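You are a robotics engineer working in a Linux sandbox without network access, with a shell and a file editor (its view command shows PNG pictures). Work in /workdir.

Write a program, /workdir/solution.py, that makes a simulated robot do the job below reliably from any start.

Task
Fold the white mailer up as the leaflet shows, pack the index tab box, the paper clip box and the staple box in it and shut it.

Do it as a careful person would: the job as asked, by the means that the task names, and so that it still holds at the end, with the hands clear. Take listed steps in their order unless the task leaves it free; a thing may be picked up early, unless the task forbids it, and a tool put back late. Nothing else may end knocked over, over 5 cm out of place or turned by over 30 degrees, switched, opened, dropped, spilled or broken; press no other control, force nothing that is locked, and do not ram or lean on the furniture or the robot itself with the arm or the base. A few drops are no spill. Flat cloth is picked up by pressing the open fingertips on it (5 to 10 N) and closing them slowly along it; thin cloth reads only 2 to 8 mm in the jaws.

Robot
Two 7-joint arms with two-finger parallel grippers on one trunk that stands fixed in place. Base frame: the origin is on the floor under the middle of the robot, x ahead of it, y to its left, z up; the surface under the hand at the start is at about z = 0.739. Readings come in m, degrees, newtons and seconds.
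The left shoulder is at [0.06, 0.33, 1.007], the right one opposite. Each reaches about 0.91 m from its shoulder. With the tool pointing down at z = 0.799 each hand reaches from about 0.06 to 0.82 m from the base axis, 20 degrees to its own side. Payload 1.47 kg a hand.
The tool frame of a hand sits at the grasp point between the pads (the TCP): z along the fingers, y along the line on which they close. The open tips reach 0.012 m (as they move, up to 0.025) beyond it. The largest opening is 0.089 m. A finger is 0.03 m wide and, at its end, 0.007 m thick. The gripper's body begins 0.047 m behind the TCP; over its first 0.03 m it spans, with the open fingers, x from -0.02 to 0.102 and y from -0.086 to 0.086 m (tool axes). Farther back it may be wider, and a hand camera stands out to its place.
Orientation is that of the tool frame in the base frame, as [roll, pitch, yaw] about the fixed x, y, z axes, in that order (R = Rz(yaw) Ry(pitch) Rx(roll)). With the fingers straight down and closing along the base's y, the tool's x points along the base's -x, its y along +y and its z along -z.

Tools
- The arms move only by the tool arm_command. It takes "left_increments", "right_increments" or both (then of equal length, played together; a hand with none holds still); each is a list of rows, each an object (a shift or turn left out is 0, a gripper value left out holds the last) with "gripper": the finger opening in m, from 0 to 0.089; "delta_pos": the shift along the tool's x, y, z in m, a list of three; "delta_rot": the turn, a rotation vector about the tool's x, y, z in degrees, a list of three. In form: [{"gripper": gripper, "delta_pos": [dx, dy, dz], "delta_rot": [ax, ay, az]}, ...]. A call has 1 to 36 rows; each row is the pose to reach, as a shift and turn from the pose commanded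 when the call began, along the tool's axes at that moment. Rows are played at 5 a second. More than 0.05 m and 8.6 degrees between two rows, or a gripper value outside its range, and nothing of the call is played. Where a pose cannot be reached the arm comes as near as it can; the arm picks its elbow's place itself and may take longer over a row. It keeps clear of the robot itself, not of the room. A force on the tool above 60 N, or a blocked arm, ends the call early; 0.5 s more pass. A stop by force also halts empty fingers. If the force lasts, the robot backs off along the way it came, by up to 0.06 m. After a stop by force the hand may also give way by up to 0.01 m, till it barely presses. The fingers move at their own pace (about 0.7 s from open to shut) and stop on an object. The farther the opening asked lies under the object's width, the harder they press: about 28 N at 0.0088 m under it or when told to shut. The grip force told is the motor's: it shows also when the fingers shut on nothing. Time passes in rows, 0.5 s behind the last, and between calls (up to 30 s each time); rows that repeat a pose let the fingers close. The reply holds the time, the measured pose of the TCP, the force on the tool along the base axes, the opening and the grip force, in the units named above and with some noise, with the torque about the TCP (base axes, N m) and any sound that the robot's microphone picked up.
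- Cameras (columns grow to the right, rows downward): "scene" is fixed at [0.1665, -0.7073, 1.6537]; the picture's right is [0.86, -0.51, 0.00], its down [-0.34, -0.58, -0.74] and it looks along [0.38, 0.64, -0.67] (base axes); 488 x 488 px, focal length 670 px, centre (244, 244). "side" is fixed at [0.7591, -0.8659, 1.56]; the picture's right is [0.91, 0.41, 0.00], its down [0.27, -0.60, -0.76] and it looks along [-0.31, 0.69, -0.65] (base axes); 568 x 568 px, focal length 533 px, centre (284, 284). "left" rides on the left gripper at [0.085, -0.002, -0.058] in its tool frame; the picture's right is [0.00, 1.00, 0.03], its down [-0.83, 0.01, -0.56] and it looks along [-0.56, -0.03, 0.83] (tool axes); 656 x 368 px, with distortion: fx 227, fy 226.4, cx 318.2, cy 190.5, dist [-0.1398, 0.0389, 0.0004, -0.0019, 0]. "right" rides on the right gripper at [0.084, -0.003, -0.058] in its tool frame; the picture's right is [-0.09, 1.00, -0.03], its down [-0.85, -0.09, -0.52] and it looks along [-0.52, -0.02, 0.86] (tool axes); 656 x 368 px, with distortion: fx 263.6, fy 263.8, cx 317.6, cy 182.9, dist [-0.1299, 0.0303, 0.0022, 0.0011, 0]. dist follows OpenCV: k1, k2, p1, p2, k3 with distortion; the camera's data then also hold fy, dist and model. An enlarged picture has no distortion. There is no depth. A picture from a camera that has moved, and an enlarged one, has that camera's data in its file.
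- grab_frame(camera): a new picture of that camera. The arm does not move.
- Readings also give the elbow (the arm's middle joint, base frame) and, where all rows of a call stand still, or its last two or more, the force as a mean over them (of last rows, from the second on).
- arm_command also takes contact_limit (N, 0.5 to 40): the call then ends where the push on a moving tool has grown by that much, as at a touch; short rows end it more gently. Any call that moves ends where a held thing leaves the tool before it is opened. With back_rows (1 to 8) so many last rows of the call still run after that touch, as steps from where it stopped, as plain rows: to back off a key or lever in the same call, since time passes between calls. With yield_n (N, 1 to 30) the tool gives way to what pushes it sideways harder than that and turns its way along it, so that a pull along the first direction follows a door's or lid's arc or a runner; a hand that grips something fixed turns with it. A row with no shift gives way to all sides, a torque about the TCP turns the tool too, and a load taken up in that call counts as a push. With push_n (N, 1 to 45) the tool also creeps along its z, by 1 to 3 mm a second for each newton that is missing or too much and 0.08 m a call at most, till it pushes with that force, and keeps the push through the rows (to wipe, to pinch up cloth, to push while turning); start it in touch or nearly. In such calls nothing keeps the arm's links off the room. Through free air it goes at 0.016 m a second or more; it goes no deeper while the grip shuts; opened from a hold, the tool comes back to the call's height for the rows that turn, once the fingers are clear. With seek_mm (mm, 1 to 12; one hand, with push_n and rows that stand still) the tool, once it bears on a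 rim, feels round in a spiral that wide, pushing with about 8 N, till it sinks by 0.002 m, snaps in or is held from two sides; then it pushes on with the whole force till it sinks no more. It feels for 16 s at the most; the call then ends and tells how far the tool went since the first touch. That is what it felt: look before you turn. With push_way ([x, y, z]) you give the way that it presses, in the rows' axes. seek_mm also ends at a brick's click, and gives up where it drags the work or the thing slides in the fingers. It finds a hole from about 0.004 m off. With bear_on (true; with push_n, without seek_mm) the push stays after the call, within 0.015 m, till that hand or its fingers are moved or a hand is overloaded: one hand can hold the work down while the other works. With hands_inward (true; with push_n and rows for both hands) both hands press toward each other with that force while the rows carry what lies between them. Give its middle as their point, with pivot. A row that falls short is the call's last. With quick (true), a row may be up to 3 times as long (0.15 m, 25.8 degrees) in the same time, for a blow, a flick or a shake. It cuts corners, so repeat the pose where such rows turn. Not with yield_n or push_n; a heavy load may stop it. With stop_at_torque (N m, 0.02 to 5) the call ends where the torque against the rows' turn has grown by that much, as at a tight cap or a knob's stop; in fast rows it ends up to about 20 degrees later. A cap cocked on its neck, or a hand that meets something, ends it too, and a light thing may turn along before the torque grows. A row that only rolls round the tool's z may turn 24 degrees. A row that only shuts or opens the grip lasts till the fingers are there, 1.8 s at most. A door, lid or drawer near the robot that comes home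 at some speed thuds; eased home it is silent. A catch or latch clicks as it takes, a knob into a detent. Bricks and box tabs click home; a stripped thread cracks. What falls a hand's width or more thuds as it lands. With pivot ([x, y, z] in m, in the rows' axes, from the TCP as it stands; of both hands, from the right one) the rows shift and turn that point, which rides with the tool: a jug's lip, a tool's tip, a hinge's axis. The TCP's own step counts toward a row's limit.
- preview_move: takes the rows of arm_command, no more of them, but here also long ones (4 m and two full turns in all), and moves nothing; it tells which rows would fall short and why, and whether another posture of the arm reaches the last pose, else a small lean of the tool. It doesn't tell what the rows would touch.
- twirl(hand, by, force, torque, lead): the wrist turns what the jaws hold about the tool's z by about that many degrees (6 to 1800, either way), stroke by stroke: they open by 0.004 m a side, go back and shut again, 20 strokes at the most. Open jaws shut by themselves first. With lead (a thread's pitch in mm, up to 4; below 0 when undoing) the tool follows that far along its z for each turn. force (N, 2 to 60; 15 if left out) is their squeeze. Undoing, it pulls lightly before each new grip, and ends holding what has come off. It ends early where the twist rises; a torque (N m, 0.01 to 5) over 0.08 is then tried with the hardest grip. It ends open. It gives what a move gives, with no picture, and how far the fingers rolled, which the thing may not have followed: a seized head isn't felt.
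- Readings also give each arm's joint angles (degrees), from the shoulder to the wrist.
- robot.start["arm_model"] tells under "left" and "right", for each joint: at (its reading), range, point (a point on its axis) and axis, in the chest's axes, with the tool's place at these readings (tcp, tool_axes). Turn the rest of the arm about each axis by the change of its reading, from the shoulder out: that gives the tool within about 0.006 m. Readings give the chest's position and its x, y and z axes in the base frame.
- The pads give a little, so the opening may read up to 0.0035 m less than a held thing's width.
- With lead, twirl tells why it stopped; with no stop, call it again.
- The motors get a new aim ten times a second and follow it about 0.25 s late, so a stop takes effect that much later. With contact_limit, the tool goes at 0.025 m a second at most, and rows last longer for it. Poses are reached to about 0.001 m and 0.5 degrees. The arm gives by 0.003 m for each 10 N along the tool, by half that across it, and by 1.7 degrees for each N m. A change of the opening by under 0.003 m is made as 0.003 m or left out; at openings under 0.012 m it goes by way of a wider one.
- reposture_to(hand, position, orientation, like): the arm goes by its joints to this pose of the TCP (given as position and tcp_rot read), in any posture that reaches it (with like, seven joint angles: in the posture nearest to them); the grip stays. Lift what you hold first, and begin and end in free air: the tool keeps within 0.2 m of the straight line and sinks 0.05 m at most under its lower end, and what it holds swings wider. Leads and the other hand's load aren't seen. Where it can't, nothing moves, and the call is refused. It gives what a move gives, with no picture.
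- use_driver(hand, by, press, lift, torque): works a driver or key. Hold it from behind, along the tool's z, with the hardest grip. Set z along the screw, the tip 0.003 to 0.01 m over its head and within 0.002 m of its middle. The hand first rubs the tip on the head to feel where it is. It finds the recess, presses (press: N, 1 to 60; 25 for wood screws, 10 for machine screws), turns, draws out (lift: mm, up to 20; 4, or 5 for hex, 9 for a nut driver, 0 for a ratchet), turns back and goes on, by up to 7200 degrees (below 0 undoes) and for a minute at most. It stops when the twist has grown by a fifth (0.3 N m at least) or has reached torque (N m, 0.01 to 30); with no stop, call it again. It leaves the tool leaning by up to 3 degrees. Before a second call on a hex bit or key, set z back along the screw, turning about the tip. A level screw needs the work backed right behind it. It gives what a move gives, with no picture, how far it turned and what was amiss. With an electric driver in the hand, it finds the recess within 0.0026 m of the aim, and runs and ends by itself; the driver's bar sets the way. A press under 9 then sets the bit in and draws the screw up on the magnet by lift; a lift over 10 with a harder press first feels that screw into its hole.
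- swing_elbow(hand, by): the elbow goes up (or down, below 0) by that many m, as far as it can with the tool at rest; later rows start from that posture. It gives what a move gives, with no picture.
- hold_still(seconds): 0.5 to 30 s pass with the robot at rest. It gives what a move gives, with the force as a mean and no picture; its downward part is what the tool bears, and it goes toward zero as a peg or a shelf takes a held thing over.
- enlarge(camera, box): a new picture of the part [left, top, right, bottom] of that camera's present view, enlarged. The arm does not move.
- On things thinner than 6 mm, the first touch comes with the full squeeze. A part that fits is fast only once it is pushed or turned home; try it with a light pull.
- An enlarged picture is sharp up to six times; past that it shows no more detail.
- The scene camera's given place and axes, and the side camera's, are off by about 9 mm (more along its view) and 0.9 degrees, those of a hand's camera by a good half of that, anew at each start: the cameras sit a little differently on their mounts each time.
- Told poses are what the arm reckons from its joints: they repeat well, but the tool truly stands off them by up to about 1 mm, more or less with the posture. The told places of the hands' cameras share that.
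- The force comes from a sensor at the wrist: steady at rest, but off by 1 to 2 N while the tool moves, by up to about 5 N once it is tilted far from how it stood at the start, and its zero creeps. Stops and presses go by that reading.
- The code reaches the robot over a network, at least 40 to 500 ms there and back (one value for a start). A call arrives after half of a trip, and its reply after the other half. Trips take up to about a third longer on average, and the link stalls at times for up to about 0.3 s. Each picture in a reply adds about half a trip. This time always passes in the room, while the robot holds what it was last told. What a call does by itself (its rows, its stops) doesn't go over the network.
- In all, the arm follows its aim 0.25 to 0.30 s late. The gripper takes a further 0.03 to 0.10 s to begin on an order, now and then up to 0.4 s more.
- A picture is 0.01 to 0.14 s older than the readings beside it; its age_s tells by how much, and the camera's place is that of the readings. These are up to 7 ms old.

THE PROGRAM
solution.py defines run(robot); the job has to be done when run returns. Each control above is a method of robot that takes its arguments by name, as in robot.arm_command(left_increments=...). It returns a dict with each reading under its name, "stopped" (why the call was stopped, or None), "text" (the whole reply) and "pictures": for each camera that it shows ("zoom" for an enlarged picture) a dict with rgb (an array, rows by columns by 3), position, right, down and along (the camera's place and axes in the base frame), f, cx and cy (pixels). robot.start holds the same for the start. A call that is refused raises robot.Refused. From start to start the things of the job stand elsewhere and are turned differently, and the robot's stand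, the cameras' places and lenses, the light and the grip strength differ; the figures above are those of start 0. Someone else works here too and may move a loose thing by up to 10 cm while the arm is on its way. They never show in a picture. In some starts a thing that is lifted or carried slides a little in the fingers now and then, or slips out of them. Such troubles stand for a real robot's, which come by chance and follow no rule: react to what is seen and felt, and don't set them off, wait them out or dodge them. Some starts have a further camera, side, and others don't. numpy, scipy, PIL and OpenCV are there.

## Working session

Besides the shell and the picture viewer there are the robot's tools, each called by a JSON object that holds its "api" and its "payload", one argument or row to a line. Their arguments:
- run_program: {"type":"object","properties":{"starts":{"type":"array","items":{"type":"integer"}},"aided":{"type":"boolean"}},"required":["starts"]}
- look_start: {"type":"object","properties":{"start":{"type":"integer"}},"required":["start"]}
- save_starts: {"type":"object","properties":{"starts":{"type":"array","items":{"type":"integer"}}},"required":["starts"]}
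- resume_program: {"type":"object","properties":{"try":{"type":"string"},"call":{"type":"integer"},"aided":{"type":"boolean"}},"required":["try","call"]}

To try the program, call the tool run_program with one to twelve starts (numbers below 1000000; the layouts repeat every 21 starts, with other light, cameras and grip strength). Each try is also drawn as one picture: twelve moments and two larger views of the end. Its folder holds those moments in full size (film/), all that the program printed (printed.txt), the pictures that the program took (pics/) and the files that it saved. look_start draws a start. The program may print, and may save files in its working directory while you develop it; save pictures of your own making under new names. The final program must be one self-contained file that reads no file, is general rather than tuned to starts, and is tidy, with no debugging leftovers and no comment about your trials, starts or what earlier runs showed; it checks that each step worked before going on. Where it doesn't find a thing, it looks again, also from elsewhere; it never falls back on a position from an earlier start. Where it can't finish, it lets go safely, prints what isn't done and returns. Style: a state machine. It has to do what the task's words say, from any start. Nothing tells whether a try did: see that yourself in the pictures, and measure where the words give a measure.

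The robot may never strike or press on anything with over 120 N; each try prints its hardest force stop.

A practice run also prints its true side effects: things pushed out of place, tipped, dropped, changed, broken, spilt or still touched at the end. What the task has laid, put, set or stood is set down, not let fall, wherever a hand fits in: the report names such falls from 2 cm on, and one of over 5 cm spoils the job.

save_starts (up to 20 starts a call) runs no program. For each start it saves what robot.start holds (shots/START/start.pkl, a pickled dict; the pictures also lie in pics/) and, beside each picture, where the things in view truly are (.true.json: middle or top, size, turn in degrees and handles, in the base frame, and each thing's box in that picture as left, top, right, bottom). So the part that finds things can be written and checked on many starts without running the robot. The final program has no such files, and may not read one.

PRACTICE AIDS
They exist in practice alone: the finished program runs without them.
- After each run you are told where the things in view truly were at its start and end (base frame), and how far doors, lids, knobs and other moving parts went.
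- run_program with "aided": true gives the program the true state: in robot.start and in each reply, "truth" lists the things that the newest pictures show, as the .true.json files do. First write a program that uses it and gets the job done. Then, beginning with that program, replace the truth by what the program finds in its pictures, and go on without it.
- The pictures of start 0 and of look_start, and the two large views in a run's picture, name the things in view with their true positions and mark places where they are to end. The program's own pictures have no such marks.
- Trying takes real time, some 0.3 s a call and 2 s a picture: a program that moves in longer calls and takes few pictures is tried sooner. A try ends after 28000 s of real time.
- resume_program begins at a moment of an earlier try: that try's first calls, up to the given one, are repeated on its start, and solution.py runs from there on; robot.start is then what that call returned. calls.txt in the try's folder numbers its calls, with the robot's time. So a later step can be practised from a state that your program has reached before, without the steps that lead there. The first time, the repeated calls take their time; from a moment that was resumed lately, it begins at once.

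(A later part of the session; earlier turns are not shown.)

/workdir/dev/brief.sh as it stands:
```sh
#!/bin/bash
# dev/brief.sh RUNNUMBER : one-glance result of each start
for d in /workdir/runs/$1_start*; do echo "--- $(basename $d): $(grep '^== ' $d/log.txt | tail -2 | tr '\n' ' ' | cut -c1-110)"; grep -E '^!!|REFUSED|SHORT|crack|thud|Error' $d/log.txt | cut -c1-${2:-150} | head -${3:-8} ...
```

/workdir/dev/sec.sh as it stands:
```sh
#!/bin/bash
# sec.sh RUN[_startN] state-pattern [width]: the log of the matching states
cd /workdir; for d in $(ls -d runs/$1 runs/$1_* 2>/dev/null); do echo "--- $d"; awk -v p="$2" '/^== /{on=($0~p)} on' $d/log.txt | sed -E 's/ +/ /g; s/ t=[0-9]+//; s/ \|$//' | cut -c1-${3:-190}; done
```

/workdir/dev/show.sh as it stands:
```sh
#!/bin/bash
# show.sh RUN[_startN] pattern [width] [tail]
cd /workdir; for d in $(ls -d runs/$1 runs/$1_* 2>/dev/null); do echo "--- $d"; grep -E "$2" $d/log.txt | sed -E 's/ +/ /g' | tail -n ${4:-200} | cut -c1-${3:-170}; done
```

{"api": "run_program", "payload": {
  "starts": [107,109,110,112,117,121],
  "aided": true
}}

```text
start 107: the program ran to its end; ended at 482 s after 331 calls; force stops 0; side effects: none; picture: runs/084_start107/film.png
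truly, at the start (base frame, m): white mailer middle [0.675, 0.019, 0.75], turned 116.0 degrees; index tab box middle [0.771, -0.277, 0.757], turned -175.0 degrees; white mailer inside top [0.672, 0.018, 0.752], turned 116.0 degrees; paper clip box middle [0.654, 0.344, 0.758], turned 121.0 degrees; staple box middle [0.622, -0.222, 0.757], turned -146.0 degrees; white mailer right lid wing middle [0.475, 0.039, 0.75], turned to 0.0 degrees (shut 90.0, open 0.0); white mailer right back ear middle [0.549, 0.084, 0.75], turned to 0.0 degrees (shut 90.0, open 0.0); white mailer right inner wall middle [0.588, 0.196, 0.75], turned to 0.0 degrees (shut 90.0, open 0.0); white mailer tuck flap middle [0.449, -0.092, 0.75], turned to -0.0 degrees (shut 90.0, open 0.0); white mailer right wall top middle [0.604, 0.165, 0.75], turned to 0.0 degrees (shut 90.0, open 0.0); white mailer right outer wall middle [0.62, 0.132, 0.75], turned to -0.0 degrees (shut 90.0, open 0.0); white mailer left lid wing middle [0.568, -0.151, 0.75], turned to 0.0 degrees (shut 90.0, open 0.0); white mailer lid middle [0.522, -0.056, 0.75], turned to -0.0 degrees (shut 90.0, open 0.0); white mailer back wall middle [0.598, -0.019, 0.75], turned to -0.0 degrees (shut 90.0, open 0.0); white mailer left back ear middle [0.649, -0.12, 0.75], turned to 0.0 degrees (shut 90.0, open 0.0); white mailer right front ear middle [0.701, 0.159, 0.75], turned to -0.0 degrees (shut 90.0, open 0.0)
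truly, at the end (base frame, m): white mailer middle [0.546, -0.02, 0.751], turned 85.0 degrees; index tab box middle [0.7, -0.379, 0.757], turned 177.0 degrees; white mailer inside top [0.542, -0.019, 0.752], turned 85.0 degrees; paper clip box middle [0.654, 0.344, 0.758], turned 121.0 degrees; staple box middle [0.42, -0.299, 0.757], turned -152.0 degrees; white mailer right inner wall middle [0.564, 0.176, 0.751], turned to 0.0 degrees (shut 90.0, open 0.0); white mailer right wall top middle [0.561, 0.141, 0.751], turned to 0.1 degrees (shut 90.0, open 0.0); white mailer right outer wall middle [0.558, 0.106, 0.751], turned to -0.0 degrees (shut 90.0, open 0.0); white mailer right front ear middle [0.619, 0.088, 0.78], turned to -0.7 degrees (shut 90.0, open 0.0); white mailer right back ear middle [0.484, 0.1, 0.776], turned to -0.9 degrees (shut 90.0, open 0.0); white mailer right lid wing middle [0.442, 0.096, 0.851], turned to 1.4 degrees (shut 90.0, open 0.0); white mailer front wall middle [0.609, -0.026, 0.781], turned to 73.8 degrees (shut 90.0, open 0.0); white mailer back wall middle [0.473, -0.013, 0.777], turned to 54.4 degrees (shut 90.0, open 0.0); white mailer left inner wall middle [0.528, -0.216, 0.751], turned to -0.0 degrees (shut 90.0, open 0.0); white mailer lid middle [0.432, -0.009, 0.851], turned to 9.8 degrees (shut 90.0, open 0.0); white mailer left wall top middle [0.531, -0.181, 0.751], turned to 0.0 degrees (shut 90.0, open 0.0)
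truly, parts that move: white mailer right lid wing turns from 90 (shut) to 0 (open) degrees: 0 at the start, 0 to 1.5 on the way, 1.4 at the end; white mailer right back ear turns from 90 (shut) to 0 (open) degrees: 0 at the start, -8.5 to 0 on the way, -0.9 at the end; white mailer right inner wall turns from 90 (shut) to 0 (open) degrees: 0 at the start, 0 to 0 on the way, 0 at the end; white mailer tuck flap turns from 90 (shut) to 0 (open) degrees: -0 at the start, -0 to -0 on the way, 0 at the end; white mailer right wall top turns from 90 (shut) to 0 (open) degrees: 0 at the start, 0 to 1 on the way, 0.1 at the end; white mailer right outer wall turns from 90 (shut) to 0 (open) degrees: -0 at the start, -0.1 to 0.1 on the way, -0 at the end; white mailer left lid wing turns from 90 (shut) to 0 (open) degrees: 0 at the start, 0 to 4.1 on the way, 1.2 at the end; white mailer lid turns from 90 (shut) to 0 (open) degrees: -0 at the start, -0 to 28.6 on the way, 9.8 at the end
Could not fold the front wall: the panel front stands at 21 degrees.
Could not fold the front wall: the panel front stands at 125 degrees.
Could not fold the first ears: the panel back stands at 53 degrees.
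Could not fold the first ears: the panel back stands at 52 degrees.
Could not fold the first ears: the panel back stands at 52 degrees.
Could not fold the first ears: the panel back stands at 53 degrees.
Not done: fold the first ears, fold the other ears, lock the first side, lock the other side, place the tray, pack the index tab box, pack the paper clip box, pack the staple box, fold the wings, tuck the flap in, press the lid home.

start 109: the program ran to its end; ended at 485 s after 301 calls; force stops 0; side effects: none; picture: runs/084_start109/film.png
truly, at the start (base frame, m): white mailer middle [0.602, -0.057, 0.734], turned 32.0 degrees; index tab box middle [0.856, -0.114, 0.741], turned 180.0 degrees; white mailer inside top [0.6, -0.053, 0.736], turned 32.0 degrees; paper clip box middle [0.651, 0.346, 0.74], turned -43.0 degrees; staple box middle [0.561, -0.268, 0.74], turned 118.0 degrees; white mailer left front ear middle [0.551, -0.189, 0.734], turned to -0.0 degrees (shut 90.0, open 0.0); white mailer left inner wall middle [0.435, -0.162, 0.734], turned to 0.0 degrees (shut 90.0, open 0.0); white mailer left wall top middle [0.465, -0.143, 0.734], turned to 0.0 degrees (shut 90.0, open 0.0); white mailer left outer wall middle [0.495, -0.124, 0.734], turned to -0.0 degrees (shut 90.0, open 0.0); white mailer front wall middle [0.648, -0.13, 0.734], turned to 0.0 degrees (shut 90.0, open 0.0); white mailer tuck flap middle [0.468, 0.157, 0.734], turned to -0.0 degrees (shut 90.0, open 0.0); white mailer left back ear middle [0.46, -0.045, 0.734], turned to 0.0 degrees (shut 90.0, open 0.0); white mailer lid middle [0.511, 0.088, 0.734], turned to -0.0 degrees (shut 90.0, open 0.0); white mailer left lid wing middle [0.421, 0.032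, 0.734], turned to 0.0 degrees (shut 90.0, open 0.0); white mailer right lid wing middle [0.6, 0.145, 0.734], turned to 0.0 degrees (shut 90.0, open 0.0); white mailer back wall middle [0.556, 0.017, 0.734], turned to -0.0 degrees (shut 90.0, open 0.0)
truly, at the end (base frame, m): white mailer middle [0.523, 0.005, 0.734], turned 83.0 degrees; index tab box middle [0.7, -0.26, 0.741], turned 170.0 degrees; white mailer inside top [0.519, 0.006, 0.736], turned 83.0 degrees; paper clip box middle [0.651, 0.346, 0.74], turned -43.0 degrees; staple box middle [0.651, -0.38, 0.74], turned 106.0 degrees; white mailer left inner wall middle [0.5, -0.19, 0.734], turned to 0.0 degrees (shut 90.0, open 0.0); white mailer left wall top middle [0.504, -0.155, 0.734], turned to 0.2 degrees (shut 90.0, open 0.0); white mailer left outer wall middle [0.508, -0.12, 0.734], turned to -0.0 degrees (shut 90.0, open 0.0); white mailer left front ear middle [0.555, -0.089, 0.772], turned to 90.4 degrees (shut 90.0, open 0.0); white mailer left back ear middle [0.461, -0.078, 0.773], turned to 89.5 degrees (shut 90.0, open 0.0); white mailer left lid wing middle [0.397, -0.086, 0.834], turned to 1.2 degrees (shut 90.0, open 0.0); white mailer front wall middle [0.588, -0.002, 0.764], turned to 69.3 degrees (shut 90.0, open 0.0); white mailer back wall middle [0.451, 0.014, 0.761], turned to 55.9 degrees (shut 90.0, open 0.0); white mailer right inner wall middle [0.546, 0.201, 0.734], turned to 0.1 degrees (shut 90.0, open 0.0); white mailer lid middle [0.409, 0.019, 0.834], turned to 5.9 degrees (shut 90.0, open 0.0); white mailer right wall top middle [0.542, 0.166, 0.734], turned to 0.1 degrees (shut 90.0, open 0.0)
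truly, parts that move: white mailer left front ear turns from 90 (shut) to 0 (open) degrees: -0 at the start, -10.8 to 172 on the way, 90.4 at the end; white mailer left inner wall turns from 90 (shut) to 0 (open) degrees: 0 at the start, 0 to 0 on the way, 0 at the end; white mailer left wall top turns from 90 (shut) to 0 (open) degrees: 0 at the start, 0 to 0.4 on the way, 0.2 at the end; white mailer left outer wall turns from 90 (shut) to 0 (open) degrees: -0 at the start, -0 to -0 on the way, -0 at the end; white mailer front wall turns from 90 (shut) to 0 (open) degrees: 0 at the start, 0 to 142.9 on the way, 69.3 at the end; white mailer tuck flap turns from 90 (shut) to 0 (open) degrees: -0 at the start, -0 to -0 on the way, 0 at the end; white mailer left back ear turns from 90 (shut) to 0 (open) degrees: 0 at the start, -17.5 to 171.9 on the way, 89.5 at the end; white mailer lid turns from 90 (shut) to 0 (open) degrees: -0 at the start, -0 to 20.2 on the way, 5.9 at the end
Could not fold the other ears: the panel back stands at 54 degrees.
Could not fold the other ears: the panel back stands at 54 degrees.
Could not fold the other ears: the panel back stands at 54 degrees.
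Could not fold the other ears: the panel back stands at 54 degrees.
Not done: fold the other ears, lock the first side, lock the other side, place the tray, pack the index tab box, pack the paper clip box, pack the staple box, fold the wings, tuck the flap in, press the lid home.

start 110: the program ran to its end; ended at 978 s after 557 calls; force stops 0; side effects: none; picture: runs/084_start110/film.png
truly, at the start (base frame, m): white mailer middle [0.54, -0.046, 0.751], turned -68.0 degrees; index tab box middle [0.886, -0.343, 0.757], turned 169.0 degrees; white mailer inside top [0.543, -0.045, 0.753], turned -68.0 degrees; paper clip box middle [0.524, 0.33, 0.758], turned -17.0 degrees; staple box middle [0.415, -0.259, 0.758], turned -91.0 degrees; white mailer right front ear middle [0.504, -0.184, 0.751], turned to -0.0 degrees (shut 90.0, open 0.0); white mailer right inner wall middle [0.614, -0.228, 0.751], turned to 0.0 degrees (shut 90.0, open 0.0); white mailer right wall top middle [0.601, -0.196, 0.751], turned to 0.0 degrees (shut 90.0, open 0.0); white mailer right outer wall middle [0.587, -0.163, 0.751], turned to -0.0 degrees (shut 90.0, open 0.0); white mailer left inner wall middle [0.465, 0.136, 0.751], turned to 0.0 degrees (shut 90.0, open 0.0); white mailer left wall top middle [0.478, 0.104, 0.751], turned to 0.0 degrees (shut 90.0, open 0.0); white mailer front wall middle [0.46, -0.079, 0.751], turned to 0.0 degrees (shut 90.0, open 0.0); white mailer left outer wall middle [0.492, 0.071, 0.751], turned to -0.0 degrees (shut 90.0, open 0.0); white mailer left front ear middle [0.418, 0.027, 0.751], turned to -0.0 degrees (shut 90.0, open 0.0); white mailer right back ear middle [0.661, -0.119, 0.751], turned to 0.0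 degrees (shut 90.0, open 0.0); white mailer left back ear middle [0.575, 0.092, 0.751], turned to 0.0 degrees (shut 90.0, open 0.0)
truly, at the end (base frame, m): white mailer middle [0.523, 0.036, 0.751], turned 90.0 degrees; index tab box middle [0.7, -0.339, 0.757], turned 169.0 degrees; white mailer inside top [0.519, 0.036, 0.753], turned 90.0 degrees; paper clip box middle [0.524, 0.33, 0.758], turned -17.0 degrees; staple box middle [0.39, -0.318, 0.758], turned -100.0 degrees; white mailer left inner wall middle [0.522, -0.16, 0.762], turned to 0.1 degrees (shut 90.0, open 0.0); white mailer left wall top middle [0.522, -0.125, 0.759], turned to -0.0 degrees (shut 90.0, open 0.0); white mailer left outer wall middle [0.522, -0.09, 0.755], turned to 6.2 degrees (shut 90.0, open 0.0); white mailer left back ear middle [0.478, -0.063, 0.788], turned to 66.7 degrees (shut 90.0, open 0.0); white mailer left front ear middle [0.561, -0.063, 0.786], turned to 68.7 degrees (shut 90.0, open 0.0); white mailer left lid wing middle [0.423, -0.07, 0.859], turned to 1.2 degrees (shut 90.0, open 0.0); white mailer right inner wall middle [0.523, 0.146, 0.826], turned to 73.5 degrees (shut 90.0, open 0.0); white mailer right lid wing middle [0.424, 0.142, 0.86], turned to 1.9 degrees (shut 90.0, open 0.0); white mailer right wall top middle [0.523, 0.171, 0.805], turned to 21.0 degrees (shut 90.0, open 0.0); white mailer lid middle [0.423, 0.036, 0.859], turned to -6.3 degrees (shut 90.0, open 0.0); white mailer right front ear middle [0.561, 0.13, 0.787], turned to 80.5 degrees (shut 90.0, open 0.0)
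truly, parts that move: white mailer right front ear turns from 90 (shut) to 0 (open) degrees: -0 at the start, -27.2 to 172 on the way, 80.5 at the end; white mailer right inner wall turns from 90 (shut) to 0 (open) degrees: 0 at the start, 0 to 134 on the way, 73.5 at the end; white mailer right wall top turns from 90 (shut) to 0 (open) degrees: 0 at the start, -3.9 to 80.2 on the way, 21 at the end; white mailer right outer wall turns from 90 (shut) to 0 (open) degrees: -0 at the start, -0 to 90.5 on the way, 48.5 at the end; white mailer left inner wall turns from 90 (shut) to 0 (open) degrees: 0 at the start, 0 to 2 on the way, 0.1 at the end; white mailer left wall top turns from 90 (shut) to 0 (open) degrees: 0 at the start, -0.1 to 3.1 on the way, -0 at the end; white mailer front wall turns from 90 (shut) to 0 (open) degrees: 0 at the start, 0 to 148.8 on the way, 81.8 at the end; white mailer left outer wall turns from 90 (shut) to 0 (open) degrees: -0 at the start, -0 to 24.5 on the way, 6.2 at the end
Could not lift the back wall: the panel back stands at 0 degrees.
Could not lock the first side: the tabs did not click home.
Could not lock the first side: the tabs did not click home.
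Could not lock the first side: the tabs did not click home.
Could not lock the first side: the tabs did not click home.
Not done: lock the first side, lock the other side, place the tray, pack the index tab box, pack the paper clip box, pack the staple box, fold the wings, tuck the flap in, press the lid home.

start 112: the program ran to its end; ended at 754 s after 436 calls; force stops 1, the hardest at 66 N; side effects: none; picture: runs/084_start112/film.png
truly, at the start (base frame, m): white mailer middle [0.493, -0.097, 0.738], turned 2.0 degrees; index tab box middle [0.63, -0.316, 0.745], turned -8.0 degrees; white mailer inside top [0.493, -0.093, 0.74], turned 2.0 degrees; paper clip box middle [0.85, -0.167, 0.745], turned -2.0 degrees; staple box middle [0.713, 0.242, 0.745], turned -103.0 degrees; white mailer tuck flap middle [0.485, 0.155, 0.738], turned to -0.0 degrees (shut 90.0, open 0.0); white mailer lid middle [0.487, 0.074, 0.738], turned to -0.0 degrees (shut 90.0, open 0.0); white mailer left lid wing middle [0.381, 0.071, 0.738], turned to 0.0 degrees (shut 90.0, open 0.0); white mailer front wall middle [0.496, -0.183, 0.738], turned to 0.0 degrees (shut 90.0, open 0.0); white mailer right front ear middle [0.61, -0.179, 0.738], turned to -0.0 degrees (shut 90.0, open 0.0); white mailer back wall middle [0.49, -0.011, 0.738], turned to -0.0 degrees (shut 90.0, open 0.0); white mailer right lid wing middle [0.593, 0.078, 0.738], turned to 0.0 degrees (shut 90.0, open 0.0); white mailer left back ear middle [0.376, -0.016, 0.738], turned to 0.0 degrees (shut 90.0, open 0.0); white mailer left front ear middle [0.382, -0.186, 0.738], turned to -0.0 degrees (shut 90.0, open 0.0); white mailer right back ear middle [0.604, -0.008, 0.738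], turned to 0.0 degrees (shut 90.0, open 0.0); white mailer right outer wall middle [0.619, -0.093, 0.738], turned to -0.0 degrees (shut 90.0, open 0.0)
truly, at the end (base frame, m): white mailer middle [0.53, -0.034, 0.738], turned 83.0 degrees; index tab box middle [0.69, -0.32, 0.745], turned -8.0 degrees; white mailer inside top [0.526, -0.033, 0.74], turned 83.0 degrees; paper clip box middle [0.69, -0.449, 0.745], turned -24.0 degrees; staple box middle [0.713, 0.242, 0.745], turned -103.0 degrees; white mailer left inner wall middle [0.507, -0.229, 0.751], turned to 0.1 degrees (shut 90.0, open 0.0); white mailer left lid wing middle [0.436, -0.129, 0.853], turned to -1.0 degrees (shut 90.0, open 0.0); white mailer left wall top middle [0.511, -0.194, 0.747], turned to 0.1 degrees (shut 90.0, open 0.0); white mailer left back ear middle [0.48, -0.125, 0.774], turned to 73.0 degrees (shut 90.0, open 0.0); white mailer left front ear middle [0.556, -0.134, 0.773], turned to 73.9 degrees (shut 90.0, open 0.0); white mailer left outer wall middle [0.515, -0.158, 0.742], turned to 6.8 degrees (shut 90.0, open 0.0); white mailer right inner wall middle [0.545, 0.094, 0.819], turned to 61.3 degrees (shut 90.0, open 0.0); white mailer right lid wing middle [0.461, 0.081, 0.853], turned to -1.4 degrees (shut 90.0, open 0.0); white mailer tuck flap middle [0.43, -0.022, 0.932], turned to 0.0 degrees (shut 90.0, open 0.0); white mailer lid middle [0.449, -0.024, 0.853], turned to -0.5 degrees (shut 90.0, open 0.0); white mailer right wall top middle [0.546, 0.106, 0.788], turned to 10.0 degrees (shut 90.0, open 0.0)
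truly, parts that move: white mailer tuck flap turns from 90 (shut) to 0 (open) degrees: -0 at the start, -0 to -0 on the way, 0 at the end; white mailer lid turns from 90 (shut) to 0 (open) degrees: -0 at the start, -0.7 to 15.2 on the way, -0.5 at the end; white mailer left lid wing turns from 90 (shut) to 0 (open) degrees: 0 at the start, -10.3 to 4.1 on the way, -1 at the end; white mailer front wall turns from 90 (shut) to 0 (open) degrees: 0 at the start, 0 to 145.6 on the way, 79.4 at the end; white mailer right front ear turns from 90 (shut) to 0 (open) degrees: -0 at the start, -17.7 to 172 on the way, 89.8 at the end; white mailer back wall turns from 90 (shut) to 0 (open) degrees: -0 at the start, -0 to 145.9 on the way, 92.1 at the end; white mailer right lid wing turns from 90 (shut) to 0 (open) degrees: 0 at the start, -3 to 1.5 on the way, -1.4 at the end; white mailer left back ear turns from 90 (shut) to 0 (open) degrees: 0 at the start, -19.2 to 171.9 on the way, 73 at the end
Could not lock the first side: the tabs did not click home.
Could not lock the first side: an arm was stopped: stopped in row 2 (left hand): the force on the tool passed its limit at 66 N (the readings are from after the stop); the commanded pose is now the measured one.
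Could not lock the first side: the tabs did not click home.
Could not lock the first side: the tabs did not click home.
Not done: lock the first side, lock the other side, place the tray, pack the index tab box, pack the paper clip box, pack the staple box, fold the wings, tuck the flap in, press the lid home.

start 117: the program ran to its end; ended at 744 s after 443 calls; force stops 0; side effects: none; picture: runs/084_start117/film.png
truly, at the start (base frame, m): white mailer middle [0.513, 0.039, 0.737], turned -90.0 degrees; index tab box middle [0.878, -0.277, 0.743], turned -166.0 degrees; white mailer inside top [0.517, 0.039, 0.739], turned -90.0 degrees; paper clip box middle [0.651, -0.209, 0.744], turned 108.0 degrees; staple box middle [0.388, 0.296, 0.744], turned -135.0 degrees; white mailer left front ear middle [0.428, 0.153, 0.737], turned to -0.0 degrees (shut 90.0, open 0.0); white mailer right inner wall middle [0.513, -0.158, 0.737], turned to 0.0 degrees (shut 90.0, open 0.0); white mailer left wall top middle [0.513, 0.201, 0.737], turned to 0.0 degrees (shut 90.0, open 0.0); white mailer left inner wall middle [0.513, 0.236, 0.737], turned to 0.0 degrees (shut 90.0, open 0.0); white mailer left outer wall middle [0.513, 0.165, 0.737], turned to -0.0 degrees (shut 90.0, open 0.0); white mailer right wall top middle [0.513, -0.123, 0.737], turned to 0.0 degrees (shut 90.0, open 0.0); white mailer front wall middle [0.427, 0.039, 0.737], turned to 0.0 degrees (shut 90.0, open 0.0); white mailer right outer wall middle [0.513, -0.087, 0.737], turned to -0.0 degrees (shut 90.0, open 0.0); white mailer left back ear middle [0.598, 0.152, 0.737], turned to 0.0 degrees (shut 90.0, open 0.0); white mailer right back ear middle [0.598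, -0.075, 0.737], turned to 0.0 degrees (shut 90.0, open 0.0); white mailer right front ear middle [0.428, -0.075, 0.737], turned to -0.0 degrees (shut 90.0, open 0.0)
truly, at the end (base frame, m): white mailer middle [0.523, -0.074, 0.737], turned 87.0 degrees; index tab box middle [0.701, -0.359, 0.743], turned -173.0 degrees; white mailer inside top [0.519, -0.073, 0.739], turned 87.0 degrees; paper clip box middle [0.56, -0.429, 0.744], turned 85.0 degrees; staple box middle [0.388, 0.296, 0.744], turned -135.0 degrees; white mailer left lid wing middle [0.444, -0.175, 0.853], turned to -0.8 degrees (shut 90.0, open 0.0); white mailer left back ear middle [0.479, -0.17, 0.772], turned to 69.0 degrees (shut 90.0, open 0.0); white mailer left wall top middle [0.513, -0.235, 0.738], turned to 0.0 degrees (shut 90.0, open 0.0); white mailer left front ear middle [0.557, -0.173, 0.773], turned to 72.9 degrees (shut 90.0, open 0.0); white mailer left inner wall middle [0.511, -0.27, 0.739], turned to 0.0 degrees (shut 90.0, open 0.0); white mailer left outer wall middle [0.516, -0.199, 0.738], turned to 0.8 degrees (shut 90.0, open 0.0); white mailer right lid wing middle [0.458, 0.037, 0.853], turned to 0.1 degrees (shut 90.0, open 0.0); white mailer tuck flap middle [0.443, -0.069, 0.934], turned to -0.2 degrees (shut 90.0, open 0.0); white mailer lid middle [0.451, -0.069, 0.853], turned to 6.1 degrees (shut 90.0, open 0.0); white mailer right inner wall middle [0.532, 0.062, 0.794], turned to 68.1 degrees (shut 90.0, open 0.0); white mailer right front ear middle [0.567, 0.014, 0.773], turned to 90.2 degrees (shut 90.0, open 0.0)
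truly, parts that move: white mailer left front ear turns from 90 (shut) to 0 (open) degrees: -0 at the start, -17.6 to 172 on the way, 72.9 at the end; white mailer right inner wall turns from 90 (shut) to 0 (open) degrees: 0 at the start, 0 to 116.9 on the way, 68.1 at the end; white mailer left wall top turns from 90 (shut) to 0 (open) degrees: 0 at the start, 0 to 0.4 on the way, 0 at the end; white mailer left inner wall turns from 90 (shut) to 0 (open) degrees: 0 at the start, 0 to 0.1 on the way, 0 at the end; white mailer left outer wall turns from 90 (shut) to 0 (open) degrees: -0 at the start, -0.1 to 0.8 on the way, 0.8 at the end; white mailer right wall top turns from 90 (shut) to 0 (open) degrees: 0 at the start, 0 to 81.4 on the way, 37.4 at the end; white mailer front wall turns from 90 (shut) to 0 (open) degrees: 0 at the start, 0 to 145.4 on the way, 78.5 at the end; white mailer right outer wall turns from 90 (shut) to 0 (open) degrees: -0 at the start, -0 to 90.4 on the way, 23.3 at the end
Could not lock the first side: the tabs did not click home.
Could not lock the first side: the tabs did not click home.
Could not lock the first side: the tabs did not click home.
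Could not lock the first side: the tabs did not click home.
Not done: lock the first side, lock the other side, place the tray, pack the index tab box, pack the paper clip box, pack the staple box, fold the wings, tuck the flap in, press the lid home.

start 121: the program ran to its end; ended at 741 s after 509 calls; force stops 0; side effects: none; picture: runs/084_start121/film.png
truly, at the start (base frame, m): white mailer middle [0.547, 0.064, 0.747], turned 75.0 degrees; index tab box middle [0.861, -0.062, 0.754], turned -39.0 degrees; white mailer inside top [0.543, 0.065, 0.749], turned 75.0 degrees; paper clip box middle [0.587, 0.354, 0.754], turned 56.0 degrees; staple box middle [0.793, -0.363, 0.754], turned -168.0 degrees; white mailer left inner wall middle [0.495, -0.126, 0.747], turned to 0.0 degrees (shut 90.0, open 0.0); white mailer left wall top middle [0.504, -0.092, 0.747], turned to 0.0 degrees (shut 90.0, open 0.0); white mailer left front ear middle [0.599, -0.068, 0.747], turned to -0.0 degrees (shut 90.0, open 0.0); white mailer left outer wall middle [0.514, -0.058, 0.747], turned to -0.0 degrees (shut 90.0, open 0.0); white mailer right lid wing middle [0.409, 0.211, 0.747], turned to 0.0 degrees (shut 90.0, open 0.0); white mailer left back ear middle [0.435, -0.023, 0.747], turned to 0.0 degrees (shut 90.0, open 0.0); white mailer right back ear middle [0.495, 0.196, 0.747], turned to 0.0 degrees (shut 90.0, open 0.0); white mailer lid middle [0.381, 0.109, 0.747], turned to -0.0 degrees (shut 90.0, open 0.0); white mailer back wall middle [0.463, 0.087, 0.747], turned to -0.0 degrees (shut 90.0, open 0.0); white mailer tuck flap middle [0.303, 0.131, 0.747], turned to -0.0 degrees (shut 90.0, open 0.0); white mailer front wall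 middle [0.63, 0.041, 0.747], turned to 0.0 degrees (shut 90.0, open 0.0)
truly, at the end (base frame, m): white mailer middle [0.438, -0.003, 0.747], turned 91.0 degrees; index tab box middle [0.436, -0.004, 0.757], turned 0.0 degrees; white mailer inside top [0.434, -0.003, 0.749], turned 91.0 degrees; paper clip box middle [0.436, -0.004, 0.774], turned 1.0 degrees; white mailer right wall top middle [0.437, 0.087, 0.812], turned to 92.4 degrees (shut 90.0, open 0.0); white mailer left wall top middle [0.439, -0.094, 0.812], turned to 94.7 degrees (shut 90.0, open 0.0); white mailer right front ear middle [0.468, 0.087, 0.779], turned to 89.5 degrees (shut 90.0, open 0.0); white mailer left front ear middle [0.47, -0.093, 0.779], turned to 89.5 degrees (shut 90.0, open 0.0); white mailer right outer wall middle [0.437, 0.09, 0.78], turned to 89.6 degrees (shut 90.0, open 0.0); white mailer left outer wall middle [0.439, -0.097, 0.78], turned to 89.6 degrees (shut 90.0, open 0.0); white mailer right inner wall middle [0.437, 0.083, 0.78], turned to 86.9 degrees (shut 90.0, open 0.0); white mailer right lid wing middle [0.436, 0.079, 0.786], turned to 89.1 degrees (shut 90.0, open 0.0); white mailer left inner wall middle [0.439, -0.09, 0.78], turned to 84.7 degrees (shut 90.0, open 0.0); white mailer left lid wing middle [0.438, -0.086, 0.786], turned to 89.1 degrees (shut 90.0, open 0.0); white mailer right back ear middle [0.408, 0.086, 0.778], turned to 89.5 degrees (shut 90.0, open 0.0); white mailer left back ear middle [0.41, -0.094, 0.778], turned to 89.5 degrees (shut 90.0, open 0.0)
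truly, parts that move: white mailer left inner wall turns from 90 (shut) to 0 (open) degrees: 0 at the start, 0 to 99.5 on the way, 84.7 at the end; white mailer left wall top turns from 90 (shut) to 0 (open) degrees: 0 at the start, 0 to 99.2 on the way, 94.7 at the end; white mailer left front ear turns from 90 (shut) to 0 (open) degrees: -0 at the start, -11.8 to 172 on the way, 89.5 at the end; white mailer left outer wall turns from 90 (shut) to 0 (open) degrees: -0 at the start, -0.8 to 90.5 on the way, 89.6 at the end; white mailer right lid wing turns from 90 (shut) to 0 (open) degrees: 0 at the start, 0 to 97.3 on the way, 89.1 at the end; white mailer left back ear turns from 90 (shut) to 0 (open) degrees: 0 at the start, -17.2 to 171.2 on the way, 89.5 at the end; white mailer right back ear turns from 90 (shut) to 0 (open) degrees: 0 at the start, -17.2 to 172 on the way, 89.5 at the end; white mailer lid turns from 90 (shut) to 0 (open) degrees: -0 at the start, -0 to 91.4 on the way, 91.4 at the end
The mailer is folded, packed and shut.
```

```bash
cd /workdir; dev/brief.sh 084
```

```text
--- 084_start107: == END == time 482 real 621 cpu 58 
#200 t=257 sweep_wall R(-40.8 -133.2 79.4) F(0 0 0) right SHORT: row 2 (row 2: the arm is stretched; short by 0.021 m and 4.0 degrees) |
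!! FAILURE fold the front wall : the panel front stands at 21 degrees
!! FAILURE fold the front wall : the panel front stands at 125 degrees
!! FAILURE fold the first ears : the panel back stands at 53 degrees
!! FAILURE fold the first ears : the panel back stands at 52 degrees
!! FAILURE fold the first ears : the panel back stands at 52 degrees
!! FAILURE fold the first ears : the panel back stands at 53 degrees
--- 084_start109: == END == time 485 real 603 cpu 45 
!! FAILURE fold the other ears : the panel back stands at 54 degrees
!! FAILURE fold the other ears : the panel back stands at 54 degrees
!! FAILURE fold the other ears : the panel back stands at 54 degrees
!! FAILURE fold the other ears : the panel back stands at 54 degrees
--- 084_start110: == END == time 978 real 1204 cpu 70 
!! FAILURE lift the back wall : the panel back stands at 0 degrees
!! FAILURE lock the first side : the tabs did not click home
!! FAILURE lock the first side : the tabs did not click home
!! FAILURE lock the first side : the tabs did not click home
!! FAILURE lock the first side : the tabs did not click home
--- 084_start112: == END == time 754 real 958 cpu 64 
!! FAILURE lock the first side : the tabs did not click home
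!! FAILURE lock the first side : an arm was stopped: stopped in row 2 (left hand): the force on the tool passed its limit at 66 N (the readings are fr
!! FAILURE lock the first side : the tabs did not click home
!! FAILURE lock the first side : the tabs did not click home
--- 084_start117: == END == time 744 real 927 cpu 63 
!! FAILURE lock the first side : the tabs did not click home
!! FAILURE lock the first side : the tabs did not click home
!! FAILURE lock the first side : the tabs did not click home
!! FAILURE lock the first side : the tabs did not click home
--- 084_start121: == END == time 741 real 950 cpu 50 
```

```bash
cd /workdir; for s in 107 109; do dev/sec.sh 084_start$s 'fold the' 170 | grep -v -E 'feel_desk|hold_|approach|unwind|turn_h|rise|study|let_go|lift_off|bear_d' | head -32; done
```

```text
--- runs/084_start107
== fold the back wall call 183
 look25 0.86 err(-0.3 -1.1 0.1) 
#191 sweep_wall R(112.4 215.4 12.0) F(0 -0 1)
#192 sweep_wall R(20.3 17.8 36.4) F(-1 4 11) | x=572 be+=-4 w-=1 lid=11 back=138 be-=-2
#193 sweep_wall R(20.3 15.1 33.5) F(1 4 21) | be+=-8 back=142 be-=-8
#194 sweep_wall R(113.2 111.1 126.6) F(0 -1 -0) | be+=-1 back=75
#195 sweep_wall R(114.3 110.5 226.2) F(0 0 0)
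#196 sweep_wall R(114.7 110.0 226.6) F(0 -0 0)
#197 fold_back R(-28.4 -135.0 120.5) F(0 -0 0)
 look26 0.81 err(0.3 -0.4 0.2) be-=-2/-8
 check back=77 lid=7 err(0.3 -0.4 0.2) be-=-2/-8
== fold the front wall call 199
#200 sweep_wall R(-40.8 -133.2 79.4) F(0 0 0) right SHORT: row 2 (row 2: the arm is stretched; short by 0.021 m and 4.0 degrees)
#201 sweep_wall R(-46.0 -14.5 31.5) F(-0 0 1) | x=563 y=-18 yaw=89 be-=-1
#202 sweep_wall R(-47.1 1.6 5.0) F(-0 -4 10)
#203 sweep_wall R(-44.5 -83.5 46.9) F(0 -0 1)
#204 sweep_wall R(-45.3 -84.0 90.9) F(0 -0 0)
#205 sweep_wall R(-44.9 -84.1 91.3) F(0 -0 0)
#206 fold_front R(-210.4 -70.4 120.5) F(0 -1 1)
 look27 0.72 err(3.2 -0.7 1.3) front=22/18 lid=5/10 tuck=12/0 be-=-9/-1 w-=-6/1
 CHECK FAILED the panel front stands at 21 degrees
!! FAILURE fold the front wall : the panel front stands at 21 degrees
 look28 0.86 err(0.5 0.1 0.5) lid=5/10 tuck=9/0 w+=6/2
== fold the front wall call 219
 look29 0.84 err(0.3 0.1 0.6) tuck=9/0
#226 sweep_wall R(-44.2 -133.0 4.4) F(1 -0 0)
#227 sweep_wall R(-44.9 -15.5 34.6) F(-0 -2 4) | x=547 yaw=84 front=126
#228 sweep_wall R(-44.7 -9.4 26.1) F(1 -5 19) | fe+=-5 fe-=-4 front=140
#229 sweep_wall R(-44.0 -82.6 44.4) F(0 -0 1) | fe+=-1 fe-=-1 front=73
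#230 sweep_wall R(-44.0 -83.4 89.3) F(1 0 1)
#231 sweep_wall R(-43.6 -83.3 89.2) F(0 -0 1)
--- runs/084_start109
== fold the back wall call 189
 look24 0.91 err(0.5 0.3 0.2) 
#197 sweep_wall R(111.7 216.9 10.8) F(1 -1 -0)
#198 sweep_wall R(22.2 17.8 36.4) F(1 3 8) | lid=7 back=139 be+=-5
#199 sweep_wall R(22.1 13.9 31.2) F(5 1 18) | be-=-18 back=145 be+=-18
#200 sweep_wall R(113.7 111.2 125.4) F(0 -0 -1) | back=77 be+=-6
#201 sweep_wall R(115.1 109.6 225.4) F(0 -1 -1)
#202 sweep_wall R(115.6 109.6 225.6) F(0 -1 -0)
#203 fold_back R(-30.0 -134.5 119.1) F(1 0 -0)
 look25 0.87 err(0.7 0.6 0.3) be-=-9/-18
 check back=78 lid=5 err(0.7 0.6 0.3) be-=-9/-18
== fold the front wall call 205
#206 sweep_wall R(-45.1 -132.7 3.9) F(0 -0 -1)
#207 sweep_wall R(-44.5 -15.7 34.1) F(0 -1 3) | x=523 yaw=84 front=134 be-=-6
#208 sweep_wall R(-44.2 -10.9 28.3) F(1 -7 18) | fe-=-11 front=143 fe+=-11
#209 sweep_wall R(-44.9 -82.8 43.8) F(0 0 0) | fe-=-0 front=77 fe+=-0
#210 sweep_wall R(-45.1 -84.3 88.1) F(0 0 -1)
#211 sweep_wall R(-44.9 -84.0 88.7) F(-0 -0 -1)
#212 fold_front R(-210.1 -70.8 120.3) F(0 -0 -0)
 look26 0.83 err(0.5 -0.3 -0.1) 
 check front=77 err(0.5 -0.3 -0.1) 
== fold the first ears call 214
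#215 fold_ears R(-145.3 -94.9 18.8) F(0 -0 -0)
#216 fold_ears R(-54.9 -35.8 11.5) F(0 1 -0) | fe-=172 front=71
#217 fold_ears R(-130.6 0.6 65.3) F(0 0 -0) | fe-=90
#218 fold_ears R(-145.6 95.0 20.4) F(1 -0 -0)
#219 fold_ears R(-54.8 38.4 12.3) F(0 -1 1) | be-=172 back=67
#220 fold_ears R(-130.0 0.7 65.6) F(-0 -0 -0) | be-=90
#221 fold_ears R(-210.1 -69.8 119.8) F(0 0 0)
 look27 0.83 err(0.0 0.1 0.1) 
 check front=70 back=66 fe-=90 be-=88 err(0.0 0.1 0.1) 
```

```bash
cd /workdir; dev/show.sh 084_start107 '^==|\| .*(x=|yaw=)' 150 | head -22;  dev/sec.sh 084_start109 'fold the other' 170 | head -19; dev/sec.sh 084_start107 'fold the first' 170 | head -10
```

```text
--- runs/084_start107
== find the things call 0 t=0
#1 t=4 unwind L(484.6 249.5 1069.5) F(0 0 -0) o88.8 | x=675 y=19 yaw=116 ind(771 -277 757 y-175 t0) pap(654 344 758 y121 t0) sta(622 -222 757 y-146 t0
== make room call 15 t=21
== place the blank call 72 t=104
#87 t=124 place_blank L(112.2 21.8 4.8) F(0 -0 1) o60.1/1 R(-84.8 222.1 5.1) F(-0 -0 0) o60.1 | x=569 y=-22 yaw=92
== calibrate call 90 t=126 -2.5 -0.3 -1.3 0.1 -0.1 0.4 -0.0 0.6 0.0 | -0.2 -1.0 -7.2 -0.2 0.1 0.4 -0.0 -0.6 0.0 |
== lift the front wall call 122 t=159 -3.1 0.8 -2.9 0.2 -0.1 0.4 0.0 0.7 -1.9 | 0.0 -0.3 -8.9 -0.2 -0.0 0.5 -0.1 -0.7 -1.6 |
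#143 t=183 pry R(-40.3 -84.9 1.8) F(-2 -9 4) o62.0/5 | x=566
== lift the back wall call 152 t=192
#164 t=204 pry R(-92.3 167.0 1.4) F(-2 6 3) o81.6/4 | x=568
#167 t=207 pry R(-93.2 159.1 36.0) F(-3 6 1) o81.6/4 | x=570 lid=8 back=8
== fold the back wall call 183 t=226
#192 t=243 sweep_wall R(20.3 17.8 36.4) F(-1 4 11) | x=572 be+=-4 w-=1 lid=11 back=138 be-=-2
== fold the front wall call 199 t=253
#201 t=261 sweep_wall R(-46.0 -14.5 31.5) F(-0 0 1) | x=563 y=-18 yaw=89 be-=-1
== fold the front wall call 219 t=287
#227 t=306 sweep_wall R(-44.9 -15.5 34.6) F(-0 -2 4) | x=547 yaw=84 front=126
== fold the front wall call 245 t=335
#253 t=353 sweep_wall R(-45.0 -18.0 37.8) F(-0 -4 9) | x=544 fe+=-4 front=138
== fold the first ears call 260 t=363
#265 t=377 fold_ears R(-54.4 39.3 12.3) F(-1 -1 3) | x=548 back=44 be-=172
--- runs/084_start109
== fold the other ears call 223
#224 approach R(-145.9 -0.2 26.7) F(1 0 0)
 look28 0.79 err(0.0 0.3 0.0) 
#227 hold_down R(-146.1 0.3 6.6) F(0 0 0)
#228 bear_down R(-146.1 0.5 5.9) F(0 4 36)
#229 lift_off L(144.3 -1.5 34.1) F(-2 -1 -0)
#230 hold_side_panel L(210.0 -69.4 120.1) F(-1 -2 0)
#231 fold_ears L(145.8 -95.4 20.7) F(-1 -1 -0)
#232 fold_ears L(54.0 -37.9 12.3) F(-1 1 0) | x=525 front=69 fe+=172
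#233 fold_ears L(129.5 0.7 65.1) F(-1 -1 -0) | fe+=90
#234 fold_ears L(145.0 95.1 19.6) F(-1 -1 -1)
#235 fold_ears L(55.0 41.5 12.9) F(-1 -3 1) | back=55 be+=172
#236 fold_ears L(129.5 0.2 65.3) F(-1 -1 -0) | be+=91
#237 fold_ears L(209.4 -69.6 119.8) F(-1 -1 -0)
 look29 0.82 err(0.2 0.6 -0.3) tuck=4/0
 CHECK FAILED the panel back stands at 54 degrees
!! FAILURE fold the other ears : the panel back stands at 54 degrees
#240 let_go L(258.1 -67.7 199.9) F(-2 -1 -1)
--- runs/084_start107
== fold the first ears call 260
#261 fold_ears R(-146.4 -96.3 19.4) F(0 0 1)
#262 fold_ears R(-53.6 -34.9 11.6) F(-0 2 2) | fe-=172 front=74
#263 fold_ears R(-128.8 0.9 64.9) F(1 0 1) | fe-=89
#264 fold_ears R(-144.2 95.7 19.6) F(0 0 0)
#265 fold_ears R(-54.4 39.3 12.3) F(-1 -1 3) | x=548 back=44 be-=172
#266 fold_ears R(-128.2 0.7 64.3) F(0 0 1) | be-=90
#267 fold_ears R(-209.1 -69.9 119.5) F(0 0 1) | back=54
 look34 0.81 err(0.3 -0.6 0.5) 
```

```bash
cd /workdir; for s in 110 112 117 121; do dev/sec.sh 084_start$s 'lock the first' 170 | grep -v -E 'feel_desk|pry|hold_|approach|unwind|turn_h|rise|study|let_go|lift_off|bear_d|look' | awk '{print} /FAILURE/{exit}'; done
```

```text
--- runs/084_start110
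== lock the first side call 371
 check i+=20 err(0.7 -0.3 -0.4) 
#391 draw_walls R(-74.7 -0.7 93.7) F(-2 1 1) o78.0
#394 draw_walls R(-75.8 -1.5 79.5) F(-2 -2 24) o77.5 | be-=88 back=63
#395 draw_walls R(-75.5 1.1 74.6) F(-3 2 21) o52.4 | front=82 be-=86 back=76
#396 raise_side L(269.7 -14.8 31.0) F(0 0 0) | front=85 fe-=84 be-=83 back=78
#397 raise_side L(95.1 -14.4 91.9) F(1 0 1) | i+=25 r+=7 o+=85 fe-=82
 check o+=85 err(0.3 -0.3 -0.0) 
#400 draw_walls R(-76.8 -0.1 66.4) F(-2 -1 16) o28.1 | fe-=84 be-=85
#401 fold_rim L(67.6 -16.6 65.2) F(-1 1 8) | i+=44 r+=70 o+=90 fe-=86
#402 fold_rim L(80.3 -14.2 49.8) F(-0 0 1) o73.2/1 | i+=41 r+=67
#403 lock_side L(82.5 -15.3 21.3) F(1 -1 0) o25.6/1 stopped in row 5 (left hand): the held thing left the tool | i+=81 r+=80 front=88 fe-=88 be-=89
#404 lock_side L(82.3 -14.9 21.5) F(1 -1 0) o25.6/2 | front=87 be-=90
#405 lock_side L(79.4 -12.0 8.6) F(-1 0 0) o33.5 | i+=79 be+=89
#406 lock_side L(88.8 -13.0 8.8) F(-2 -1 2) o9.2/28 | y=-1 i+=110 r+=70
#407 lock_side L(89.6 -12.4 8.4) F(-2 0 -1) o13.6
#408 lock_side L(82.4 -12.0 82.6) F(-0 0 -0) o49.6 | i+=60 r+=45 o+=51 be+=88
#409 lock_side L(88.1 -12.1 72.1) F(-0 0 0) | i+=72 r+=52 o+=32
#410 lock_side L(87.2 -12.0 68.4) F(-1 2 30) | i+=74 be+=90
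#411 lock_side L(88.1 -11.6 85.4) F(-1 0 -0) | i+=64 r+=46 o+=38 be+=88
!! FAILURE lock the first side : the tabs did not click home
--- runs/084_start112
== lock the first side call 259
 check i+=20 err(-0.4 -0.6 -0.2) 
#279 draw_walls R(-74.5 -0.5 94.5) F(0 0 0) o78.4
#282 draw_walls R(-75.8 -2.5 79.8) F(-1 -5 25) o77.4 | back=62 be-=91
#283 draw_walls R(-76.1 -0.1 74.7) F(-1 -0 21) o52.8 | front=86 back=76 be-=88 fe-=88
#284 raise_side L(270.7 -14.0 31.3) F(-0 0 -0) | fe-=85
#285 raise_side L(94.3 -14.5 90.9) F(1 -0 1) | be-=86 fe-=83 o+=86 r+=7 i+=26
 check o+=85 err(-0.6 -0.1 -0.3) 
#288 draw_walls R(-76.6 -0.2 66.6) F(-1 -0 18) o25.6 | yaw=86 be-=89 i+=24
#289 fold_rim L(68.1 -17.4 65.6) F(-0 -0 10) | fe-=86 o+=90 r+=68 i+=50
#290 fold_rim L(79.7 -14.3 49.3) F(-0 0 1) o73.3 | o+=88 i+=40
#291 lock_side L(82.3 -15.8 23.9) F(1 1 5) o25.9/2 | front=91 o+=90 r+=84 i+=75
#292 lock_side L(79.9 -12.1 8.6) F(-1 1 -0) o33.6
#293 lock_side L(91.2 -12.8 8.7) F(3 -1 3) o9.6/20 | r+=70 i+=110
#294 lock_side L(89.2 -12.0 8.8) F(-1 0 -1) o13.4/1 | i+=107
#295 lock_side L(82.4 -12.5 83.6) F(0 -0 -0) o49.9 | o+=86 r+=58 i+=72
#296 lock_side L(88.3 -12.1 72.8) F(1 1 2) | i+=69
#297 lock_side L(87.9 -12.2 68.4) F(0 1 30) | r+=77 i+=48
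#298 lock_side L(88.2 -12.3 85.2) F(-0 -0 -0) | o+=53 r+=48 i+=55
!! FAILURE lock the first side : the tabs did not click home
--- runs/084_start117
== lock the first side call 279
 check i+=21 err(0.6 0.0 0.4) 
#299 draw_walls R(-74.2 0.4 93.6) F(-1 -0 0) o77.6
#302 draw_walls R(-76.6 -2.0 79.4) F(-2 -3 26) o77.2 | be-=86 back=62
#303 draw_walls R(-75.4 0.3 74.7) F(-2 -0 21) o50.8 | fe-=92 front=82 back=76
#304 raise_side L(270.0 -14.9 31.2) F(1 0 1) | fe-=89 be-=84
#305 raise_side L(95.0 -13.9 91.1) F(1 0 1) | i+=24 r+=7 o+=86
 check o+=86 err(-0.4 0.6 0.1) 
#308 draw_walls R(-76.5 0.4 67.3) F(-0 -2 16) o24.8 | i+=22 be-=86
#309 fold_rim L(72.0 -17.2 68.9) F(5 5 16) | fe-=91 i+=37 r+=67 o+=90
#310 fold_rim L(79.0 -14.4 49.4) F(-1 0 1) o73.3 | i+=41 be-=88
#311 lock_side L(81.9 -15.0 21.9) F(0 -1 4) o24.5/1 | i+=81 r+=81 front=91
#312 lock_side L(79.4 -11.5 8.5) F(-1 0 1) o34.4 | i+=78
#313 lock_side L(89.7 -12.3 9.0) F(1 0 2) o9.2/24 | i+=110 r+=70
#314 lock_side L(89.3 -11.8 8.7) F(-2 -0 -1) o13.7/1
#315 lock_side L(82.6 -11.9 82.9) F(-0 -1 0) o50.0 | i+=73 r+=58 o+=87
#316 lock_side L(87.8 -12.6 72.0) F(-0 -1 1) | i+=68 r+=56 o+=85
#317 lock_side L(88.5 -12.4 68.5) F(1 2 31) | i+=43 r+=76 o+=83
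#318 lock_side L(88.0 -12.0 86.2) F(-0 -1 0) | i+=54 r+=45 o+=55
!! FAILURE lock the first side : the tabs did not click home
--- runs/084_start121
== lock the first side call 267
 check i+=21 err(0.1 0.6 -0.4) 
#287 draw_walls R(-75.3 -1.2 93.4) F(-1 1 1) o78.0
#290 draw_walls R(-76.3 -1.9 79.9) F(-3 -2 25) o77.6 | be-=86 back=61
#291 draw_walls R(-75.5 -0.4 75.2) F(-2 0 21) o51.6 | back=75 front=83
#292 raise_side L(270.0 -14.2 31.6) F(-0 -1 -0) | fe-=89 be-=83 front=85
#293 raise_side L(95.2 -14.2 91.7) F(1 -1 1) | r+=7 o+=85 i+=25
 check o+=86 err(-1.3 1.4 0.4) 
#296 draw_walls R(-76.8 -0.3 67.9) F(-1 -1 18) o27.9 | be-=85 i+=23
#297 fold_rim L(69.4 -17.3 66.3) F(0 -1 10) | fe-=91 r+=69 o+=90 i+=46
#298 fold_rim L(79.9 -13.9 50.1) F(-0 1 1) o72.8 | r+=72 i+=35
#299 lock_side L(82.5 -16.5 25.4) F(0 0 1) o24.8/3 stopped in row 5 (left hand): the held thing left the tool | be-=87 front=90 r+=98 i+=61
#300 lock_side L(82.5 -16.5 25.3) F(2 -0 6) o24.4/3 | fe-=93 front=88
#301 lock_side L(79.2 -11.4 8.7) F(-1 0 0) o34.5
#302 lock_side L(90.0 -12.2 8.7) F(1 1 2) o9.2/28 | x=526 fe-=91 r+=73 i+=107
#303 lock_side L(89.7 -12.1 8.7) F(-0 -0 0) o13.3 | y=-1 r+=78 i+=101
#304 lock_side L(82.2 -12.1 82.4) F(0 -0 -1) o50.4
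#305 lock_side L(87.7 -12.4 71.5) F(0 -0 0)
#306 lock_side L(86.6 -11.8 67.7) F(0 2 30) heard: click, click | r+=94 i+=86
#307 lock_side L(87.7 -11.6 85.1) F(0 -0 -0)
#309 fold_first_side R(-137.0 -0.8 101.8) F(-1 1 1) o26.8
```

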